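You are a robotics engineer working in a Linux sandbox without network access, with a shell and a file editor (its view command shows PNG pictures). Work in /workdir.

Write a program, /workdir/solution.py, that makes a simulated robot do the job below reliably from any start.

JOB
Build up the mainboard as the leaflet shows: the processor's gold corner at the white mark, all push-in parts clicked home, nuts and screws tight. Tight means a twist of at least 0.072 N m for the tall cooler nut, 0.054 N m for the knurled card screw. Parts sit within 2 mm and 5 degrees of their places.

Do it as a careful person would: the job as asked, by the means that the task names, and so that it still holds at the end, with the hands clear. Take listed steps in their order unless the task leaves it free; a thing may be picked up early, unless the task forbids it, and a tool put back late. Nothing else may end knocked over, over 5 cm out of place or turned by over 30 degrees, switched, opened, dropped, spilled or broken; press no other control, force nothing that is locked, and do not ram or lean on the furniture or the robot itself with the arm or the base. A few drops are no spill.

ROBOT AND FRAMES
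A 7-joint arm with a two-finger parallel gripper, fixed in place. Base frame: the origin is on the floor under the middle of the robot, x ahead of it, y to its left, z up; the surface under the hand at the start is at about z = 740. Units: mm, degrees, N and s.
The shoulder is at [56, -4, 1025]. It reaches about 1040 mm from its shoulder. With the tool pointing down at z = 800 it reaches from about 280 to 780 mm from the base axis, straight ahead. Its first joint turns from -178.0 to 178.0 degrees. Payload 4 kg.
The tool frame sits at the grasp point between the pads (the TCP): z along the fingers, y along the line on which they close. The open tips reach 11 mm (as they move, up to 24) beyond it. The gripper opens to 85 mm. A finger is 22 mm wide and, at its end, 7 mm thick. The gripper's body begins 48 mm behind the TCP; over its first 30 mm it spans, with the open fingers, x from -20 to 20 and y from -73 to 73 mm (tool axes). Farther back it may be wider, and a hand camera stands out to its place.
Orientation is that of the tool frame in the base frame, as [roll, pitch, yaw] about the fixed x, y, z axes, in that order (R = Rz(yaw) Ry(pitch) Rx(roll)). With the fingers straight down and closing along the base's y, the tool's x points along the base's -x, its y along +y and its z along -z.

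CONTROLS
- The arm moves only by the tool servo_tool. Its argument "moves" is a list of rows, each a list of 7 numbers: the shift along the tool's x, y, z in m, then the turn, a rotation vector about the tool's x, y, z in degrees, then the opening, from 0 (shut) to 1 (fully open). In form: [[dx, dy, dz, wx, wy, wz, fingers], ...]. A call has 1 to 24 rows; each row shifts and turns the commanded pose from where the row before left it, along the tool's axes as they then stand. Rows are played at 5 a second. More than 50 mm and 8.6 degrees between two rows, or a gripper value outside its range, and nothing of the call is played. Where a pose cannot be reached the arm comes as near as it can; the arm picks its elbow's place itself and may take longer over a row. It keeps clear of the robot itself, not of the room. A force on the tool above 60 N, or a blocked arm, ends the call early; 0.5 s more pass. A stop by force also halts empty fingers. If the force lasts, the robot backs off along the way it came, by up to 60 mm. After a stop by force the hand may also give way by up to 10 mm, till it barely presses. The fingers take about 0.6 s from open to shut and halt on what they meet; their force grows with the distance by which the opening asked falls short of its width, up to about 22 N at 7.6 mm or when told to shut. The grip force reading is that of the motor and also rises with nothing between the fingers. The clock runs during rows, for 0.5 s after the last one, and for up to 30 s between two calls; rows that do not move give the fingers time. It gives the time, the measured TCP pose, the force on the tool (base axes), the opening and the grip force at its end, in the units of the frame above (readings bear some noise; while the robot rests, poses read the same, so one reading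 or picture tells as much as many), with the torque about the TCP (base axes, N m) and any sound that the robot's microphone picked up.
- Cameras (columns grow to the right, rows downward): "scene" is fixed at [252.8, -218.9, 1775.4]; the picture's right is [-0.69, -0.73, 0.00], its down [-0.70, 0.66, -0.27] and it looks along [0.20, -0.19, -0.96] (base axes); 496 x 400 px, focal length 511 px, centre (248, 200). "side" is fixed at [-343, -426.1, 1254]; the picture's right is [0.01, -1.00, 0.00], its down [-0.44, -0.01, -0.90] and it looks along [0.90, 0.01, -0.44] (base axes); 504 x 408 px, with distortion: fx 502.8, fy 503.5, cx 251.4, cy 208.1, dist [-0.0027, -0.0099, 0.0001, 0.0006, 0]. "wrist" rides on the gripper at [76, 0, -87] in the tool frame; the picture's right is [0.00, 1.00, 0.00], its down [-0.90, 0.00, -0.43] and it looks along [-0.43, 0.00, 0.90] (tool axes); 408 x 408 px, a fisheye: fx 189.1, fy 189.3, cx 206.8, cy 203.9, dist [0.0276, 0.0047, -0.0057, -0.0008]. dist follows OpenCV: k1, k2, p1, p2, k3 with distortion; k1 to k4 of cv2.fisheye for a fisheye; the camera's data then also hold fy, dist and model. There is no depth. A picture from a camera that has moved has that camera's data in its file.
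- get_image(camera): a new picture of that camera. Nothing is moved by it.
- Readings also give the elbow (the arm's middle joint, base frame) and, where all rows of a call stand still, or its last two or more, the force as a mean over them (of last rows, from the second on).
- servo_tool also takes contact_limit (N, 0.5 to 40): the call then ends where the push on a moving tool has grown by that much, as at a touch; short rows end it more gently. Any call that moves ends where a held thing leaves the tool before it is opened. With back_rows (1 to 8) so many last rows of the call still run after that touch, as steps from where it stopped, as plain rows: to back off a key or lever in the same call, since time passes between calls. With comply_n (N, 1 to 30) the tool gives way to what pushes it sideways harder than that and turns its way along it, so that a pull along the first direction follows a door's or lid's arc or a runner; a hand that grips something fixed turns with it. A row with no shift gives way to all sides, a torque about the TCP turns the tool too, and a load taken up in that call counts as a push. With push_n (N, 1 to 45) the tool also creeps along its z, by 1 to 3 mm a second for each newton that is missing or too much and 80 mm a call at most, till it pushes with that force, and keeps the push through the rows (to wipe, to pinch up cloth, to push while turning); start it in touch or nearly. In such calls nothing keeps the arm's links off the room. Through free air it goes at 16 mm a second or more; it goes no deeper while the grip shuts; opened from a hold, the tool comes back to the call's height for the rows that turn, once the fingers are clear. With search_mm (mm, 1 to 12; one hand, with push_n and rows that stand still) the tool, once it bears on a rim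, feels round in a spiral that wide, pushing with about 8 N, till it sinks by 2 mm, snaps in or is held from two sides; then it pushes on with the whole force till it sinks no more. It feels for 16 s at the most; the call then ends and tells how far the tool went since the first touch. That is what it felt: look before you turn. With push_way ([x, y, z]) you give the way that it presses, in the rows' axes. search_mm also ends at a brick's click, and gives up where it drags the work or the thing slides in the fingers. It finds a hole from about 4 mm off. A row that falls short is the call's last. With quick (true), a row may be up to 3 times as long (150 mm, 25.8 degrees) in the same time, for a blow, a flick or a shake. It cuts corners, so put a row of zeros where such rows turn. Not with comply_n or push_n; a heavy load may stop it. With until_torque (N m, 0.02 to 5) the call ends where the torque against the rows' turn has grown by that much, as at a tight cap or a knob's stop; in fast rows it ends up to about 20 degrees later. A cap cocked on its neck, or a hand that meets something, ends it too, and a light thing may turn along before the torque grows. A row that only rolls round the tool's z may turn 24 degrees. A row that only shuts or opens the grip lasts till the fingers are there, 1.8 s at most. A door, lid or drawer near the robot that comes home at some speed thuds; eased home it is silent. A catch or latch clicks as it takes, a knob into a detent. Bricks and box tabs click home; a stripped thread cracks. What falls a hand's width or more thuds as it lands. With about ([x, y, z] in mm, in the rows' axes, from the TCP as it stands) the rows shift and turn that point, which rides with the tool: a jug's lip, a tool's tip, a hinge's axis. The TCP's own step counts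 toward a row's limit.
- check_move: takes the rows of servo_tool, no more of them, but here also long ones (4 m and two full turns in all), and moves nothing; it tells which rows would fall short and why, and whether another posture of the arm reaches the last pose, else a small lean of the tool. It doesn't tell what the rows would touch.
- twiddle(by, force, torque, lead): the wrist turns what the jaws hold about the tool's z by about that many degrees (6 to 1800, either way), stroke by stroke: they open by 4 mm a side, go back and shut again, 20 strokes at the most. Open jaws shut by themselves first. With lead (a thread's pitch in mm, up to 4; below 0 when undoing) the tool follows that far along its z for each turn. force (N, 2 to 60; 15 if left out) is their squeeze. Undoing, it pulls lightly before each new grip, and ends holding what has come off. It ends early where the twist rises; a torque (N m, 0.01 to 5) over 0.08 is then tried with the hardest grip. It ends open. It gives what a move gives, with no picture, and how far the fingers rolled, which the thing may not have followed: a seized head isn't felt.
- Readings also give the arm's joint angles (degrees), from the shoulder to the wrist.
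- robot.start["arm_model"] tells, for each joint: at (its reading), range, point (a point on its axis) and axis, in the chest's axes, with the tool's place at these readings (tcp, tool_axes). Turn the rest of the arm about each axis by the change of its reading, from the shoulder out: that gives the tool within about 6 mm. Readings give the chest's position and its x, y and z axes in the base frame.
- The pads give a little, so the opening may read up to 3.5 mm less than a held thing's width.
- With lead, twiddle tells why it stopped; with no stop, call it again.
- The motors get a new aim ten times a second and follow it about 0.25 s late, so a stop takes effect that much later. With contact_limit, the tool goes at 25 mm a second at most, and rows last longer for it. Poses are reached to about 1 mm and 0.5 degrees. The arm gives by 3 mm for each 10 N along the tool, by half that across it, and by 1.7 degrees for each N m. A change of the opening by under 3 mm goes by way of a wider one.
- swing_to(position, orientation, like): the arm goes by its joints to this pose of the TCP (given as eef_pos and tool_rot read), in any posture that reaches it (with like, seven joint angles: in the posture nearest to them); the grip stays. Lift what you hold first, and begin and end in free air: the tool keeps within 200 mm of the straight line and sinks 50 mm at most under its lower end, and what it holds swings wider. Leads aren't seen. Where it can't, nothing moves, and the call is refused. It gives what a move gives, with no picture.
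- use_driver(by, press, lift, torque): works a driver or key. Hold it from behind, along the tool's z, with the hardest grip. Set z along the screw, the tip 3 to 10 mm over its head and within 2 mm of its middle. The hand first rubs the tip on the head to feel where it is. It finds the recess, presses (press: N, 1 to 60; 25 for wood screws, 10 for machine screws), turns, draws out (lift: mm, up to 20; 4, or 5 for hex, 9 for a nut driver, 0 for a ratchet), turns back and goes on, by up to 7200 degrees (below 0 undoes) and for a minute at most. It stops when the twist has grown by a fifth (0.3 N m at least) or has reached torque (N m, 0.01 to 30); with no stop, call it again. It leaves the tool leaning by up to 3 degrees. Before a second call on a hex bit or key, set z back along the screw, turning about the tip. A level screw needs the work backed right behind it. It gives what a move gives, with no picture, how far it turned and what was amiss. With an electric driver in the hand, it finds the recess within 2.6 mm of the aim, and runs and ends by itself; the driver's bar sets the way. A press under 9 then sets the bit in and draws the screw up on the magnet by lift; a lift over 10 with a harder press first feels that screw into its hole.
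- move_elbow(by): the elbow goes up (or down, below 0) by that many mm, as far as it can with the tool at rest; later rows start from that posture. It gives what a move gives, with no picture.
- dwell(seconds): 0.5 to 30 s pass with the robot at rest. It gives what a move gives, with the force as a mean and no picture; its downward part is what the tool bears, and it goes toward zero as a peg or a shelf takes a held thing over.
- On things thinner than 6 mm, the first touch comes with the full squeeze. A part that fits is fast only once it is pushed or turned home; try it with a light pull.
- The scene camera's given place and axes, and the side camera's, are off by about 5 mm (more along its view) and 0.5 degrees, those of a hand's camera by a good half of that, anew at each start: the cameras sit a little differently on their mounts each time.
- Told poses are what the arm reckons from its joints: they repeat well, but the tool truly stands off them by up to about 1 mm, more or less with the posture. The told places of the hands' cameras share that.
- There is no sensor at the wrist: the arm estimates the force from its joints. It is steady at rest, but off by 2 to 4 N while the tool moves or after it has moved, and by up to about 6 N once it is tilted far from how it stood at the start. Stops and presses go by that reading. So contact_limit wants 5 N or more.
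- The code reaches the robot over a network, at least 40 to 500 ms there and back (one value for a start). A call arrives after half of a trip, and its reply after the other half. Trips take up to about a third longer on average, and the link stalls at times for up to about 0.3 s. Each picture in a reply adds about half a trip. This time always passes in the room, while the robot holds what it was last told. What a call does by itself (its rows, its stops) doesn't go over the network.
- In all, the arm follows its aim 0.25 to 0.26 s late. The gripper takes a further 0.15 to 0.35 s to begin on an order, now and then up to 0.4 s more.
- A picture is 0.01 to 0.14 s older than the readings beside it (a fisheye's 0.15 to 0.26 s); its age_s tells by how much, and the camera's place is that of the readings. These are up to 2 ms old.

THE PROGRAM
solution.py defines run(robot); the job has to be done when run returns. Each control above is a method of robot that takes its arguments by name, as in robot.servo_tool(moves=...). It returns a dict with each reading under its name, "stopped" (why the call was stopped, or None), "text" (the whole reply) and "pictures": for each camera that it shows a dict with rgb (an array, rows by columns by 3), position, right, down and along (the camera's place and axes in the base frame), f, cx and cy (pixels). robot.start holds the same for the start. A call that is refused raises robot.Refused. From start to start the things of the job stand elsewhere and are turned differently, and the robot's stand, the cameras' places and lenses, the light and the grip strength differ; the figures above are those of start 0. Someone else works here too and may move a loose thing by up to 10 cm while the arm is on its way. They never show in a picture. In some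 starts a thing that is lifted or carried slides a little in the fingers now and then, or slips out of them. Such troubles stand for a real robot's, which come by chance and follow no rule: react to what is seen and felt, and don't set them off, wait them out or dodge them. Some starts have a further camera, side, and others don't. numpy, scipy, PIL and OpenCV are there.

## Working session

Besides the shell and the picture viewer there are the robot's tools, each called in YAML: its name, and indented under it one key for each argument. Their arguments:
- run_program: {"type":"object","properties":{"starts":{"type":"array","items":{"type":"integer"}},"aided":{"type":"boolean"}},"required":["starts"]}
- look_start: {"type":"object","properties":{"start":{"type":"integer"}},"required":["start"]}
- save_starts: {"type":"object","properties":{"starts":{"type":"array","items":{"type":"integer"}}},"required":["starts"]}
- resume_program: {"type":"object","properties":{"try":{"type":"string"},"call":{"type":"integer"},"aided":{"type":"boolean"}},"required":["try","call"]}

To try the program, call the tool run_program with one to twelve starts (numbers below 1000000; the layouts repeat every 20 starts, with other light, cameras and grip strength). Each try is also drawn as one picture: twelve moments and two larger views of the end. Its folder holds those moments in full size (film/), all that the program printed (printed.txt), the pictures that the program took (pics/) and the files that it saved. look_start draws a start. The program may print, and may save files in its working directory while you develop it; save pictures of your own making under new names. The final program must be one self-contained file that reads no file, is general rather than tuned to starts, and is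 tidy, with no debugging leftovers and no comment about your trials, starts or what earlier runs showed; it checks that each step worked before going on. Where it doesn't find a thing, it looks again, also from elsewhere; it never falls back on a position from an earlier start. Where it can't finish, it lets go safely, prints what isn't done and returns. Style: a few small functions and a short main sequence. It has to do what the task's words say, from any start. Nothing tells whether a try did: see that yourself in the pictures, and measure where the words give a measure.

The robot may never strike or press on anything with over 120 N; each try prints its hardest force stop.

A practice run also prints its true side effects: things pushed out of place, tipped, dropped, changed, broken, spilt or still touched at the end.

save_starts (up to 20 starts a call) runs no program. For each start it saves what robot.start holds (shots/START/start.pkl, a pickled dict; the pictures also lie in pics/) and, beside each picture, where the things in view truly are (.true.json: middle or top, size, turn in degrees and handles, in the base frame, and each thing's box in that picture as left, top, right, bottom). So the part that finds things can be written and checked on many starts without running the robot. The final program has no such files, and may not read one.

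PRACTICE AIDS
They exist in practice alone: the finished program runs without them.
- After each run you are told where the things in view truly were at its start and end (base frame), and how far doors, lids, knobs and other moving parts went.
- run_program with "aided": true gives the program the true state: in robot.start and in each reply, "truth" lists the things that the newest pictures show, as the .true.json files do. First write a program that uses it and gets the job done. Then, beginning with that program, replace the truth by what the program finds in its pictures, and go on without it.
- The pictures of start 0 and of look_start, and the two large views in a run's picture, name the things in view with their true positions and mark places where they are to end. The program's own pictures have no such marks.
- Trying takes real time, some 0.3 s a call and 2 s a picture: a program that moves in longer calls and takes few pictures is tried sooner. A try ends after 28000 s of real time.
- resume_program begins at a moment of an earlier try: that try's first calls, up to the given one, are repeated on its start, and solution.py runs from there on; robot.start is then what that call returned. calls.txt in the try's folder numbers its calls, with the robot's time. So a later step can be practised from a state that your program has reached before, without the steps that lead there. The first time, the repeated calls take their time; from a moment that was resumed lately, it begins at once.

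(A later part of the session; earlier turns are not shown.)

run_program:
  starts: [144,145,146,147,148,149,150,151,154,157,159,173]

```text
start 144: the program ran to its end; ended at 1863 s after 607 calls; force stops 0; side effects: none; picture: runs/023_start144/film.png
truly, at the start (base frame, mm): processor middle [87.0, -675.0, 763.0], turned -135.0 degrees; processor heat sink middle [417.0, -208.0, 757.0], turned -129.0 degrees; coin cell middle [148.0, -623.0, 763.0], turned -135.0 degrees; beeper middle [52.0, -726.0, 747.0], turned 52.0 degrees; tall cooler nut middle [54.0, -514.0, 759.0], turned -57.0 degrees; tall cooler nut middle [88.0, -471.0, 759.0], turned -107.0 degrees; small cooler fan middle [572.0, -256.0, 747.0], turned 129.0 degrees; square chipset heat sink middle [674.0, -353.0, 748.0], turned -88.0 degrees; long regulator heat sink middle [278.0, -215.0, 751.0], turned 62.0 degrees; long memory card middle [157.0, -707.0, 763.0], turned -137.0 degrees; long memory card middle [179.0, -730.0, 763.0], turned -137.0 degrees; long memory card middle [201.0, -754.0, 763.0], turned -137.0 degrees; graphics card middle [303.0, -568.0, 761.0], turned -135.0 degrees; knurled card screw middle [180.0, -506.0, 754.0], turned 125.0 degrees; network card middle [232.0, -350.0, 760.0], turned -54.0 degrees; knurled card screw middle [101.0, -611.0, 757.0], turned -135.0 degrees
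truly, at the end (base frame, mm): processor middle [304.0, -520.0, 759.0], turned -135.0 degrees; processor heat sink middle [305.0, -520.0, 778.0], turned -135.0 degrees; coin cell middle [317.0, -320.0, 756.0], turned 45.0 degrees; beeper middle [282.0, -356.0, 760.0], turned -169.0 degrees; tall cooler nut middle [265.0, -559.0, 785.0], turned -164.0 degrees; tall cooler nut middle [344.0, -480.0, 785.0], turned -96.0 degrees; small cooler fan middle [305.0, -520.0, 799.0], turned -45.0 degrees; square chipset heat sink middle [332.0, -366.0, 761.0], turned -135.0 degrees; long regulator heat sink middle [342.0, -556.0, 764.0], turned 45.0 degrees; long memory card middle [260.0, -465.0, 767.0], turned -135.0 degrees; long memory card middle [246.0, -452.0, 767.0], turned -135.0 degrees; long memory card middle [232.0, -437.0, 767.0], turned -135.0 degrees; graphics card middle [404.0, -468.0, 789.0], turned -135.0 degrees; knurled card screw middle [457.0, -521.0, 830.0], turned -123.0 degrees; network card middle [468.0, -446.0, 789.0], turned -135.0 degrees; knurled card screw middle [501.0, -478.0, 830.0], turned -17.0 degrees

start 145: the program ran to its end; ended at 1753 s after 579 calls; force stops 0; side effects: none; picture: runs/023_start145/film.png
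truly, at the start (base frame, mm): processor middle [120.0, -544.0, 763.0], turned -135.0 degrees; processor heat sink middle [456.0, -110.0, 757.0], turned -135.0 degrees; coin cell middle [182.0, -493.0, 763.0], turned -135.0 degrees; beeper middle [241.0, -240.0, 747.0], turned -81.0 degrees; tall cooler nut middle [177.0, -284.0, 759.0], turned 157.0 degrees; tall cooler nut middle [139.0, -310.0, 759.0], turned -48.0 degrees; small cooler fan middle [544.0, -37.0, 747.0], turned -73.0 degrees; square chipset heat sink middle [731.0, -264.0, 748.0], turned -92.0 degrees; long regulator heat sink middle [472.0, 0.0, 751.0], turned 66.0 degrees; long memory card middle [173.0, -604.0, 763.0], turned -129.0 degrees; long memory card middle [198.0, -624.0, 763.0], turned -129.0 degrees; long memory card middle [223.0, -644.0, 763.0], turned -129.0 degrees; graphics card middle [403.0, -290.0, 767.0], turned 142.0 degrees; knurled card screw middle [170.0, -407.0, 751.0], turned 102.0 degrees; network card middle [320.0, -158.0, 750.0], turned -52.0 degrees; knurled card screw middle [89.0, -393.0, 751.0], turned 23.0 degrees
truly, at the end (base frame, mm): processor middle [340.0, -414.0, 759.0], turned -135.0 degrees; processor heat sink middle [341.0, -414.0, 778.0], turned 45.0 degrees; coin cell middle [353.0, -214.0, 756.0], turned -45.0 degrees; beeper middle [317.0, -250.0, 760.0], turned -165.0 degrees; tall cooler nut middle [380.0, -374.0, 785.0], turned 58.0 degrees; tall cooler nut middle [300.0, -453.0, 785.0], turned -143.0 degrees; small cooler fan middle [341.0, -414.0, 799.0], turned -135.0 degrees; square chipset heat sink middle [367.0, -260.0, 761.0], turned 45.0 degrees; long regulator heat sink middle [377.0, -451.0, 764.0], turned 45.0 degrees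; long memory card middle [296.0, -360.0, 767.0], turned -135.0 degrees; long memory card middle [282.0, -346.0, 768.0], turned -135.0 degrees; long memory card middle [267.0, -331.0, 767.0], turned -135.0 degrees; graphics card middle [439.0, -362.0, 789.0], turned -135.0 degrees; knurled card screw middle [493.0, -415.0, 830.0], turned 49.0 degrees; network card middle [504.0, -340.0, 789.0], turned -135.0 degrees; knurled card screw middle [536.0, -372.0, 830.0], turned 116.0 degrees

start 146: the program ran to its end; ended at 2470 s after 894 calls; force stops 0; side effects: none; picture: runs/023_start146/film.png
truly, at the start (base frame, mm): processor middle [158.0, -635.0, 763.0], turned -139.0 degrees; processor heat sink middle [528.0, -183.0, 757.0], turned -133.0 degrees; coin cell middle [223.0, -588.0, 763.0], turned -139.0 degrees; beeper middle [481.0, -446.0, 758.0], turned -69.0 degrees; tall cooler nut middle [260.0, -368.0, 759.0], turned 7.0 degrees; tall cooler nut middle [160.0, -416.0, 759.0], turned -73.0 degrees; small cooler fan middle [685.0, -185.0, 747.0], turned 80.0 degrees; square chipset heat sink middle [753.0, -287.0, 748.0], turned -144.0 degrees; long regulator heat sink middle [564.0, -69.0, 751.0], turned -41.0 degrees; long memory card middle [280.0, -680.0, 763.0], turned -131.0 degrees; long memory card middle [304.0, -701.0, 763.0], turned -131.0 degrees; long memory card middle [328.0, -722.0, 763.0], turned -131.0 degrees; graphics card middle [403.0, -461.0, 771.0], turned 129.0 degrees; knurled card screw middle [286.0, -472.0, 754.0], turned 82.0 degrees; network card middle [566.0, -356.0, 758.0], turned -135.0 degrees; knurled card screw middle [303.0, -555.0, 751.0], turned 41.0 degrees
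truly, at the end (base frame, mm): processor middle [411.0, -485.0, 759.0], turned -135.0 degrees; processor heat sink middle [412.0, -484.0, 778.0], turned -135.0 degrees; coin cell middle [424.0, -285.0, 756.0], turned -45.0 degrees; beeper middle [388.0, -320.0, 760.0], turned 150.0 degrees; tall cooler nut middle [450.0, -445.0, 785.0], turned -105.0 degrees; tall cooler nut middle [371.0, -524.0, 785.0], turned 146.0 degrees; small cooler fan middle [412.0, -484.0, 799.0], turned 45.0 degrees; square chipset heat sink middle [438.0, -330.0, 761.0], turned -135.0 degrees; long regulator heat sink middle [448.0, -521.0, 764.0], turned 45.0 degrees; long memory card middle [366.0, -430.0, 767.0], turned -135.0 degrees; long memory card middle [352.0, -416.0, 767.0], turned -135.0 degrees; long memory card middle [338.0, -402.0, 767.0], turned -135.0 degrees; graphics card middle [510.0, -432.0, 789.0], turned -135.0 degrees; knurled card screw middle [564.0, -486.0, 830.0], turned -102.0 degrees; network card middle [574.0, -411.0, 789.0], turned -135.0 degrees; knurled card screw middle [607.0, -443.0, 830.0], turned 153.0 degrees
the processor did not go home; looking again
the chipset sink slipped out of the hand; looking again
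the memory card slipped out of the hand; looking again
the network card slipped out of the hand; looking again

start 147: the program ran to its end; ended at 1850 s after 875 calls; force stops 0; side effects: none; picture: runs/023_start147/film.png
truly, at the start (base frame, mm): processor middle [191.0, -615.0, 763.0], turned -135.0 degrees; processor heat sink middle [507.0, -161.0, 757.0], turned -151.0 degrees; coin cell middle [252.0, -564.0, 763.0], turned -135.0 degrees; beeper middle [170.0, -470.0, 747.0], turned -138.0 degrees; tall cooler nut middle [213.0, -454.0, 759.0], turned -51.0 degrees; tall cooler nut middle [175.0, -521.0, 763.0], turned -135.0 degrees; small cooler fan middle [373.0, -238.0, 747.0], turned 15.0 degrees; square chipset heat sink middle [710.0, -422.0, 748.0], turned -145.0 degrees; long regulator heat sink middle [687.0, -172.0, 751.0], turned -16.0 degrees; long memory card middle [284.0, -688.0, 763.0], turned -110.0 degrees; long memory card middle [314.0, -699.0, 763.0], turned -110.0 degrees; long memory card middle [344.0, -710.0, 763.0], turned -110.0 degrees; graphics card middle [538.0, -374.0, 763.0], turned 53.0 degrees; knurled card screw middle [264.0, -494.0, 751.0], turned -171.0 degrees; network card middle [704.0, -241.0, 749.0], turned -139.0 degrees; knurled card screw middle [247.0, -605.0, 757.0], turned 100.0 degrees
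truly, at the end (base frame, mm): processor middle [411.0, -484.0, 759.0], turned -135.0 degrees; processor heat sink middle [507.0, -161.0, 757.0], turned -151.0 degrees; coin cell middle [423.0, -285.0, 756.0], turned -45.0 degrees; beeper middle [388.0, -320.0, 760.0], turned -164.0 degrees; tall cooler nut middle [213.0, -454.0, 759.0], turned -51.0 degrees; tall cooler nut middle [175.0, -521.0, 763.0], turned -135.0 degrees; small cooler fan middle [373.0, -238.0, 747.0], turned 15.0 degrees; square chipset heat sink middle [438.0, -330.0, 761.0], turned -136.0 degrees; long regulator heat sink middle [447.0, -521.0, 764.0], turned 45.0 degrees; long memory card middle [366.0, -430.0, 767.0], turned -135.0 degrees; long memory card middle [352.0, -416.0, 768.0], turned -135.0 degrees; long memory card middle [172.0, -768.0, 742.0], turned -136.0 degrees; graphics card middle [538.0, -374.0, 763.0], turned 53.0 degrees; knurled card screw middle [264.0, -494.0, 751.0], turned -171.0 degrees; network card middle [704.0, -241.0, 749.0], turned -139.0 degrees; knurled card screw middle [247.0, -605.0, 757.0], turned 101.0 degrees
the memory card slipped out of the hand; looking again
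the hand missed the memory card; looking again
the hand missed the memory card; looking again
the memory card could not be grasped where it lay; looking again
the memory card could not be grasped where it lay; looking again
the hand missed the memory card; looking again
the memory card could not be grasped where it lay; looking again
the memory card could not be grasped where it lay; looking again
the hand missed the memory card; looking again
the memory card could not be grasped where it lay; looking again
the memory card could not be grasped where it lay; looking again
the hand missed the memory card; looking again
Stopped: the memory card could not be grasped where it lay. Not done: memory card, processor sink, nut, nut, fan, network card, graphics card, screw, screw

start 148: the program ran to its end; ended at 3343 s after 1388 calls; force stops 0; side effects: none; picture: runs/023_start148/film.png
truly, at the start (base frame, mm): processor middle [120.0, -615.0, 763.0], turned -135.0 degrees; processor heat sink middle [444.0, -169.0, 757.0], turned -135.0 degrees; coin cell middle [182.0, -564.0, 763.0], turned -135.0 degrees; beeper middle [-15.0, -598.0, 747.0], turned -17.0 degrees; tall cooler nut middle [83.0, -438.0, 759.0], turned 56.0 degrees; tall cooler nut middle [153.0, -423.0, 759.0], turned 148.0 degrees; small cooler fan middle [645.0, -212.0, 747.0], turned -97.0 degrees; square chipset heat sink middle [435.0, -79.0, 748.0], turned -9.0 degrees; long regulator heat sink middle [345.0, -200.0, 751.0], turned -40.0 degrees; long memory card middle [202.0, -670.0, 763.0], turned -124.0 degrees; long memory card middle [229.0, -688.0, 763.0], turned -124.0 degrees; long memory card middle [255.0, -706.0, 763.0], turned -124.0 degrees; graphics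 card middle [553.0, -287.0, 761.0], turned 130.0 degrees; knurled card screw middle [226.0, -532.0, 751.0], turned -177.0 degrees; network card middle [356.0, -338.0, 765.0], turned 135.0 degrees; knurled card screw middle [134.0, -552.0, 757.0], turned -135.0 degrees
truly, at the end (base frame, mm): processor middle [340.0, -485.0, 759.0], turned -135.0 degrees; processor heat sink middle [340.0, -484.0, 778.0], turned 45.0 degrees; coin cell middle [353.0, -285.0, 756.0], turned 135.0 degrees; beeper middle [317.0, -320.0, 760.0], turned -131.0 degrees; tall cooler nut middle [380.0, -445.0, 785.0], turned -111.0 degrees; tall cooler nut middle [300.0, -524.0, 785.0], turned -1.0 degrees; small cooler fan middle [340.0, -484.0, 799.0], turned 136.0 degrees; square chipset heat sink middle [367.0, -330.0, 761.0], turned 45.0 degrees; long regulator heat sink middle [377.0, -521.0, 764.0], turned -135.0 degrees; long memory card middle [296.0, -430.0, 767.0], turned -135.0 degrees; long memory card middle [282.0, -416.0, 767.0], turned -135.0 degrees; long memory card middle [267.0, -402.0, 767.0], turned -135.0 degrees; graphics card middle [439.0, -433.0, 789.0], turned -135.0 degrees; knurled card screw middle [241.0, -525.0, 746.0], turned 157.0 degrees; network card middle [503.0, -411.0, 789.0], turned -136.0 degrees; knurled card screw middle [536.0, -443.0, 830.0], turned 142.0 degrees
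the screw is not where it was; looking again
the hand missed the screw; looking again
the hand missed the screw; looking again
the hand missed the screw; looking again
the hand missed the screw; looking again
the hand missed the screw; looking again
the screw could not be grasped where it lay; looking again
the hand missed the screw; looking again
the hand missed the screw; looking again
the hand missed the screw; looking again
the hand missed the screw; looking again
the hand missed the screw; looking again
Stopped: the hand missed the screw. Not done: screw

start 149: the program ran to its end; ended at 2089 s after 805 calls; force stops 0; side effects: none; picture: runs/023_start149/film.png
truly, at the start (base frame, mm): processor middle [40.0, -641.0, 763.0], turned -130.0 degrees; processor heat sink middle [433.0, -142.0, 757.0], turned 36.0 degrees; coin cell middle [96.0, -584.0, 763.0], turned -130.0 degrees; beeper middle [320.0, -358.0, 758.0], turned 57.0 degrees; tall cooler nut middle [62.0, -437.0, 759.0], turned -173.0 degrees; tall cooler nut middle [-47.0, -489.0, 759.0], turned 22.0 degrees; small cooler fan middle [648.0, -418.0, 747.0], turned -135.0 degrees; square chipset heat sink middle [526.0, -172.0, 748.0], turned 18.0 degrees; long regulator heat sink middle [267.0, -198.0, 751.0], turned -178.0 degrees; long memory card middle [187.0, -686.0, 763.0], turned -155.0 degrees; long memory card middle [200.0, -715.0, 763.0], turned -155.0 degrees; long memory card middle [214.0, -744.0, 763.0], turned -155.0 degrees; graphics card middle [577.0, -378.0, 747.0], turned 67.0 degrees; knurled card screw middle [77.0, -542.0, 757.0], turned -130.0 degrees; network card middle [427.0, -419.0, 756.0], turned 39.0 degrees; knurled card screw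 middle [48.0, -577.0, 757.0], turned -130.0 degrees
truly, at the end (base frame, mm): processor middle [269.0, -485.0, 759.0], turned -135.0 degrees; processor heat sink middle [270.0, -485.0, 778.0], turned -135.0 degrees; coin cell middle [282.0, -285.0, 756.0], turned 135.0 degrees; beeper middle [247.0, -320.0, 760.0], turned -54.0 degrees; tall cooler nut middle [230.0, -524.0, 785.0], turned -152.0 degrees; tall cooler nut middle [309.0, -445.0, 785.0], turned 23.0 degrees; small cooler fan middle [270.0, -485.0, 799.0], turned 135.0 degrees; square chipset heat sink middle [296.0, -330.0, 761.0], turned 45.0 degrees; long regulator heat sink middle [306.0, -521.0, 764.0], turned 45.0 degrees; long memory card middle [225.0, -430.0, 767.0], turned -135.0 degrees; long memory card middle [211.0, -416.0, 767.0], turned -135.0 degrees; long memory card middle [197.0, -402.0, 767.0], turned -135.0 degrees; graphics card middle [369.0, -433.0, 789.0], turned -135.0 degrees; knurled card screw middle [422.0, -486.0, 830.0], turned -143.0 degrees; network card middle [433.0, -411.0, 789.0], turned -136.0 degrees; knurled card screw middle [465.0, -443.0, 830.0], turned 179.0 degrees
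the regulator sink slipped out of the hand; looking again
the regulator sink slipped out of the hand; looking again
the screw is not where it was; looking again

start 150: the program ran to its end; ended at 2907 s after 1296 calls; force stops 0; side effects: none; picture: runs/023_start150/film.png
truly, at the start (base frame, mm): processor middle [144.0, -550.0, 763.0], turned -134.0 degrees; processor heat sink middle [453.0, -56.0, 757.0], turned -140.0 degrees; coin cell middle [205.0, -498.0, 763.0], turned -134.0 degrees; beeper middle [444.0, -322.0, 758.0], turned 122.0 degrees; tall cooler nut middle [206.0, -377.0, 759.0], turned -30.0 degrees; tall cooler nut middle [145.0, -321.0, 759.0], turned 71.0 degrees; small cooler fan middle [612.0, -55.0, 747.0], turned 49.0 degrees; square chipset heat sink middle [740.0, -313.0, 748.0], turned -66.0 degrees; long regulator heat sink middle [549.0, 16.0, 751.0], turned 110.0 degrees; long memory card middle [266.0, -542.0, 763.0], turned -146.0 degrees; long memory card middle [284.0, -569.0, 763.0], turned -146.0 degrees; long memory card middle [301.0, -595.0, 763.0], turned -146.0 degrees; graphics card middle [560.0, -314.0, 770.0], turned 152.0 degrees; knurled card screw middle [218.0, -444.0, 757.0], turned -5.0 degrees; network card middle [329.0, -127.0, 749.0], turned -158.0 degrees; knurled card screw middle [158.0, -487.0, 757.0], turned -134.0 degrees
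truly, at the end (base frame, mm): processor middle [375.0, -378.0, 759.0], turned -135.0 degrees; processor heat sink middle [376.0, -378.0, 778.0], turned -135.0 degrees; coin cell middle [388.0, -179.0, 756.0], turned -44.0 degrees; beeper middle [353.0, -214.0, 760.0], turned -101.0 degrees; tall cooler nut middle [336.0, -418.0, 785.0], turned -156.0 degrees; tall cooler nut middle [415.0, -339.0, 785.0], turned 147.0 degrees; small cooler fan middle [376.0, -378.0, 799.0], turned -45.0 degrees; square chipset heat sink middle [402.0, -224.0, 761.0], turned 45.0 degrees; long regulator heat sink middle [412.0, -415.0, 764.0], turned 45.0 degrees; long memory card middle [331.0, -324.0, 767.0], turned -135.0 degrees; long memory card middle [317.0, -310.0, 767.0], turned -135.0 degrees; long memory card middle [303.0, -296.0, 767.0], turned -135.0 degrees; graphics card middle [475.0, -326.0, 789.0], turned -135.0 degrees; knurled card screw middle [451.0, -62.0, 746.0], turned -4.0 degrees; network card middle [539.0, -305.0, 789.0], turned -135.0 degrees; knurled card screw middle [571.0, -337.0, 835.0], turned -122.0 degrees
the screw slipped out of the hand; looking again
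the screw slipped out of the hand; looking again
the screw slipped out of the hand; looking again
the hand missed the screw; looking again
the hand missed the screw; looking again
the screw did not stay where it was put; looking again
the screw would not go in; looking again
the screw slipped out of the hand; looking again
the hand missed the screw; looking again
the hand missed the screw; looking again
the screw could not be grasped where it lay; looking again
the hand missed the screw; looking again
Stopped: the screw lay awkwardly. Not done: screw, screw

start 151: the program ran to its end; ended at 1922 s after 646 calls; force stops 0; side effects: none; picture: runs/023_start151/film.png
truly, at the start (base frame, mm): processor middle [120.0, -544.0, 763.0], turned -135.0 degrees; processor heat sink middle [453.0, -112.0, 757.0], turned -129.0 degrees; coin cell middle [182.0, -493.0, 763.0], turned -135.0 degrees; beeper middle [62.0, -366.0, 747.0], turned -145.0 degrees; tall cooler nut middle [136.0, -419.0, 763.0], turned -135.0 degrees; tall cooler nut middle [102.0, -355.0, 759.0], turned 163.0 degrees; small cooler fan middle [597.0, -129.0, 747.0], turned -126.0 degrees; square chipset heat sink middle [501.0, 2.0, 748.0], turned -132.0 degrees; long regulator heat sink middle [381.0, -74.0, 751.0], turned 24.0 degrees; long memory card middle [237.0, -620.0, 763.0], turned -113.0 degrees; long memory card middle [267.0, -632.0, 763.0], turned -113.0 degrees; long memory card middle [296.0, -645.0, 763.0], turned -113.0 degrees; graphics card middle [666.0, -316.0, 753.0], turned 137.0 degrees; knurled card screw middle [258.0, -494.0, 751.0], turned -71.0 degrees; network card middle [344.0, -195.0, 752.0], turned 110.0 degrees; knurled card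 screw middle [134.0, -481.0, 757.0], turned -135.0 degrees
truly, at the end (base frame, mm): processor middle [340.0, -414.0, 759.0], turned -135.0 degrees; processor heat sink middle [340.0, -414.0, 778.0], turned 45.0 degrees; coin cell middle [353.0, -214.0, 756.0], turned 45.0 degrees; beeper middle [317.0, -250.0, 760.0], turned -168.0 degrees; tall cooler nut middle [380.0, -374.0, 785.0], turned -164.0 degrees; tall cooler nut middle [301.0, -453.0, 785.0], turned 17.0 degrees; small cooler fan middle [340.0, -414.0, 799.0], turned 45.0 degrees; square chipset heat sink middle [367.0, -260.0, 761.0], turned 45.0 degrees; long regulator heat sink middle [377.0, -450.0, 764.0], turned 45.0 degrees; long memory card middle [296.0, -360.0, 767.0], turned -135.0 degrees; long memory card middle [282.0, -345.0, 767.0], turned -135.0 degrees; long memory card middle [268.0, -331.0, 767.0], turned -135.0 degrees; graphics card middle [439.0, -362.0, 789.0], turned -135.0 degrees; knurled card screw middle [493.0, -415.0, 830.0], turned -127.0 degrees; network card middle [503.0, -340.0, 789.0], turned -136.0 degrees; knurled card screw middle [536.0, -372.0, 830.0], turned -156.0 degrees
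the hand missed the beeper; looking again

start 154: the program ran to its end; ended at 1879 s after 660 calls; force stops 0; side effects: none; picture: runs/023_start154/film.png
truly, at the start (base frame, mm): processor middle [90.0, -642.0, 763.0], turned -138.0 degrees; processor heat sink middle [465.0, -131.0, 757.0], turned 20.0 degrees; coin cell middle [154.0, -593.0, 763.0], turned -138.0 degrees; beeper middle [313.0, -554.0, 758.0], turned -57.0 degrees; tall cooler nut middle [111.0, -428.0, 759.0], turned -79.0 degrees; tall cooler nut middle [79.0, -547.0, 763.0], turned -138.0 degrees; small cooler fan middle [355.0, -205.0, 747.0], turned -177.0 degrees; square chipset heat sink middle [734.0, -321.0, 748.0], turned -96.0 degrees; long regulator heat sink middle [270.0, -262.0, 751.0], turned 75.0 degrees; long memory card middle [178.0, -678.0, 763.0], turned -127.0 degrees; long memory card middle [203.0, -698.0, 763.0], turned -127.0 degrees; long memory card middle [229.0, -717.0, 763.0], turned -127.0 degrees; graphics card middle [546.0, -295.0, 760.0], turned -64.0 degrees; knurled card screw middle [239.0, -538.0, 751.0], turned -49.0 degrees; network card middle [345.0, -455.0, 776.0], turned 39.0 degrees; knurled card screw middle [108.0, -579.0, 757.0], turned -138.0 degrees
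truly, at the end (base frame, mm): processor middle [340.0, -484.0, 759.0], turned -135.0 degrees; processor heat sink middle [340.0, -485.0, 778.0], turned -135.0 degrees; coin cell middle [353.0, -285.0, 756.0], turned 45.0 degrees; beeper middle [317.0, -320.0, 760.0], turned -12.0 degrees; tall cooler nut middle [380.0, -445.0, 785.0], turned 112.0 degrees; tall cooler nut middle [300.0, -524.0, 785.0], turned -173.0 degrees; small cooler fan middle [340.0, -485.0, 799.0], turned 135.0 degrees; square chipset heat sink middle [367.0, -330.0, 761.0], turned 45.0 degrees; long regulator heat sink middle [377.0, -521.0, 764.0], turned 45.0 degrees; long memory card middle [296.0, -430.0, 767.0], turned -135.0 degrees; long memory card middle [282.0, -416.0, 767.0], turned -135.0 degrees; long memory card middle [267.0, -402.0, 767.0], turned -135.0 degrees; graphics card middle [439.0, -433.0, 789.0], turned -135.0 degrees; knurled card screw middle [493.0, -486.0, 830.0], turned -67.0 degrees; network card middle [504.0, -411.0, 789.0], turned -135.0 degrees; knurled card screw middle [536.0, -443.0, 830.0], turned -23.0 degrees
the hand missed the beeper; looking again

start 157: the program ran to its end; ended at 2022 s after 659 calls; force stops 0; side effects: none; picture: runs/023_start157/film.png
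truly, at the start (base frame, mm): processor middle [194.0, -620.0, 763.0], turned -133.0 degrees; processor heat sink middle [492.0, -181.0, 757.0], turned -126.0 degrees; coin cell middle [253.0, -566.0, 763.0], turned -133.0 degrees; beeper middle [85.0, -537.0, 747.0], turned -28.0 degrees; tall cooler nut middle [151.0, -441.0, 759.0], turned -19.0 degrees; tall cooler nut middle [188.0, -420.0, 759.0], turned -178.0 degrees; small cooler fan middle [564.0, -64.0, 747.0], turned 32.0 degrees; square chipset heat sink middle [638.0, -460.0, 748.0], turned 136.0 degrees; long regulator heat sink middle [437.0, -140.0, 751.0], turned 45.0 degrees; long memory card middle [309.0, -685.0, 763.0], turned -131.0 degrees; long memory card middle [333.0, -707.0, 763.0], turned -131.0 degrees; long memory card middle [357.0, -728.0, 763.0], turned -131.0 degrees; graphics card middle [419.0, -500.0, 776.0], turned 83.0 degrees; knurled card screw middle [283.0, -353.0, 751.0], turned -39.0 degrees; network card middle [654.0, -217.0, 753.0], turned -119.0 degrees; knurled card screw middle [206.0, -556.0, 757.0], turned -133.0 degrees
truly, at the end (base frame, mm): processor middle [411.0, -485.0, 759.0], turned -135.0 degrees; processor heat sink middle [411.0, -484.0, 778.0], turned -135.0 degrees; coin cell middle [423.0, -285.0, 756.0], turned 135.0 degrees; beeper middle [388.0, -320.0, 760.0], turned -16.0 degrees; tall cooler nut middle [371.0, -524.0, 785.0], turned -158.0 degrees; tall cooler nut middle [450.0, -445.0, 785.0], turned -162.0 degrees; small cooler fan middle [411.0, -484.0, 799.0], turned -135.0 degrees; square chipset heat sink middle [438.0, -330.0, 761.0], turned -135.0 degrees; long regulator heat sink middle [447.0, -521.0, 764.0], turned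 45.0 degrees; long memory card middle [366.0, -430.0, 767.0], turned -135.0 degrees; long memory card middle [352.0, -416.0, 767.0], turned -135.0 degrees; long memory card middle [338.0, -402.0, 767.0], turned -135.0 degrees; graphics card middle [510.0, -433.0, 789.0], turned -135.0 degrees; knurled card screw middle [607.0, -443.0, 830.0], turned -47.0 degrees; network card middle [574.0, -411.0, 789.0], turned -135.0 degrees; knurled card screw middle [563.0, -486.0, 830.0], turned -134.0 degrees
the processor sink is not where it was; looking again

start 159: the program ran to its end; ended at 1779 s after 599 calls; force stops 0; side effects: none; picture: runs/023_start159/film.png
truly, at the start (base frame, mm): processor middle [181.0, -529.0, 763.0], turned -140.0 degrees; processor heat sink middle [428.0, -109.0, 757.0], turned -92.0 degrees; coin cell middle [247.0, -483.0, 763.0], turned -140.0 degrees; beeper middle [256.0, -231.0, 747.0], turned 110.0 degrees; tall cooler nut middle [261.0, -273.0, 759.0], turned -38.0 degrees; tall cooler nut middle [173.0, -434.0, 763.0], turned -140.0 degrees; small cooler fan middle [569.0, -88.0, 747.0], turned 158.0 degrees; square chipset heat sink middle [880.0, -266.0, 748.0], turned -61.0 degrees; long regulator heat sink middle [623.0, 10.0, 751.0], turned -172.0 degrees; long memory card middle [378.0, -572.0, 763.0], turned -140.0 degrees; long memory card middle [398.0, -596.0, 763.0], turned -140.0 degrees; long memory card middle [419.0, -621.0, 763.0], turned -140.0 degrees; graphics card middle [725.0, -334.0, 747.0], turned 41.0 degrees; knurled card screw middle [258.0, -319.0, 751.0], turned 90.0 degrees; network card middle [467.0, -368.0, 787.0], turned 167.0 degrees; knurled card screw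 middle [200.0, -467.0, 757.0], turned -140.0 degrees
truly, at the end (base frame, mm): processor middle [446.0, -378.0, 759.0], turned -135.0 degrees; processor heat sink middle [446.0, -379.0, 778.0], turned -135.0 degrees; coin cell middle [459.0, -179.0, 756.0], turned -45.0 degrees; beeper middle [424.0, -214.0, 760.0], turned 13.0 degrees; tall cooler nut middle [486.0, -339.0, 785.0], turned -131.0 degrees; tall cooler nut middle [406.0, -418.0, 785.0], turned -159.0 degrees; small cooler fan middle [446.0, -379.0, 799.0], turned -46.0 degrees; square chipset heat sink middle [473.0, -224.0, 761.0], turned 46.0 degrees; long regulator heat sink middle [483.0, -415.0, 764.0], turned -135.0 degrees; long memory card middle [402.0, -324.0, 767.0], turned -135.0 degrees; long memory card middle [388.0, -310.0, 767.0], turned -135.0 degrees; long memory card middle [373.0, -295.0, 767.0], turned -135.0 degrees; graphics card middle [545.0, -327.0, 789.0], turned -135.0 degrees; knurled card screw middle [642.0, -337.0, 830.0], turned 143.0 degrees; network card middle [610.0, -305.0, 789.0], turned -135.0 degrees; knurled card screw middle [599.0, -380.0, 830.0], turned 22.0 degrees

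start 173: the program ran to its end; ended at 2484 s after 1001 calls; force stops 0; side effects: none; picture: runs/023_start173/film.png
truly, at the start (base frame, mm): processor middle [200.0, -524.0, 763.0], turned -143.0 degrees; processor heat sink middle [562.0, -74.0, 757.0], turned -135.0 degrees; coin cell middle [268.0, -481.0, 763.0], turned -143.0 degrees; beeper middle [299.0, -251.0, 747.0], turned -151.0 degrees; tall cooler nut middle [260.0, -265.0, 759.0], turned 94.0 degrees; tall cooler nut middle [159.0, -343.0, 759.0], turned 5.0 degrees; small cooler fan middle [528.0, -6.0, 747.0], turned 153.0 degrees; square chipset heat sink middle [714.0, -102.0, 748.0], turned 74.0 degrees; long regulator heat sink middle [401.0, -119.0, 751.0], turned -40.0 degrees; long memory card middle [319.0, -561.0, 763.0], turned -132.0 degrees; long memory card middle [342.0, -583.0, 763.0], turned -132.0 degrees; long memory card middle [366.0, -604.0, 763.0], turned -132.0 degrees; graphics card middle [402.0, -253.0, 763.0], turned 75.0 degrees; knurled card screw middle [259.0, -436.0, 757.0], turned -143.0 degrees; network card middle [504.0, -301.0, 770.0], turned -36.0 degrees; knurled card screw middle [223.0, -463.0, 757.0], turned -143.0 degrees
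truly, at the end (base frame, mm): processor middle [446.0, -378.0, 759.0], turned -135.0 degrees; processor heat sink middle [447.0, -379.0, 778.0], turned 45.0 degrees; coin cell middle [459.0, -179.0, 756.0], turned -45.0 degrees; beeper middle [424.0, -214.0, 760.0], turned -104.0 degrees; tall cooler nut middle [406.0, -418.0, 785.0], turned 41.0 degrees; tall cooler nut middle [486.0, -339.0, 785.0], turned 152.0 degrees; small cooler fan middle [447.0, -379.0, 799.0], turned -135.0 degrees; square chipset heat sink middle [473.0, -224.0, 761.0], turned 45.0 degrees; long regulator heat sink middle [483.0, -415.0, 764.0], turned -135.0 degrees; long memory card middle [402.0, -324.0, 767.0], turned -135.0 degrees; long memory card middle [388.0, -310.0, 767.0], turned -135.0 degrees; long memory card middle [374.0, -296.0, 767.0], turned -135.0 degrees; graphics card middle [545.0, -327.0, 789.0], turned -135.0 degrees; knurled card screw middle [642.0, -337.0, 830.0], turned -109.0 degrees; network card middle [610.0, -305.0, 789.0], turned -135.0 degrees; knurled card screw middle [599.0, -380.0, 830.0], turned -96.0 degrees
the beeper slipped out of the hand; looking again
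the chipset sink slipped out of the hand; looking again
the screw is not where it was; looking again
the screw did not stay where it was put; looking again
```

```bash
cd /workdir/runs; ls 023_start148 023_start148/pics | head -20; ls 023_start148/pics | wc -l; cat 023_start148/pics/$(ls 023_start148/pics | grep json | sed -n 200p); echo; sed -n 700,712p 023_start148/calls.txt | cut -c1-400; cat 023_start148/printed.txt
```

```text
023_start148:
calls.txt
film
film.png
pics
printed.txt
solution.py

023_start148/pics:
000_scene.json
000_scene.png
000_side.json
000_side.png
000_wrist.json
000_wrist.png
004_wrist.json
004_wrist.png
008_wrist.json
008_wrist.png
013_wrist.json
552
{"position": [483.4, -117.3, 1016.0], "right": [-0.7075, -0.7067, 0.0001], "down": [-0.6389, 0.6396, 0.4274], "along": [-0.3021, 0.3023, -0.9041], "f": 189.1, "cx": 206.8, "cy": 203.9, "fy": 189.3, "dist": [0.0276, 0.0047, -0.0057, -0.0008], "model": "fisheye", "age_s": 0.228}
700 1870.4 s servo_tool
701 1871.6 s dwell
702 1871.8 s get_image
703 1873.3 s servo_tool
704 1874.5 s dwell
705 1875.5 s servo_tool
706 1877.7 s servo_tool
707 1879.0 s servo_tool
708 1880.3 s servo_tool
709 1881.2 s servo_tool
710 1882.5 s dwell
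711 1884.2 s servo_tool
712 1885.3 s servo_tool
the screw is not where it was; looking again
the hand missed the screw; looking again
the hand missed the screw; looking again
the hand missed the screw; looking again
the hand missed the screw; looking again
the hand missed the screw; looking again
the screw could not be grasped where it lay; looking again
the hand missed the screw; looking again
the hand missed the screw; looking again
the hand missed the screw; looking again
the hand missed the screw; looking again
the hand missed the screw; looking again
Stopped: the hand missed the screw. Not done: screw
```

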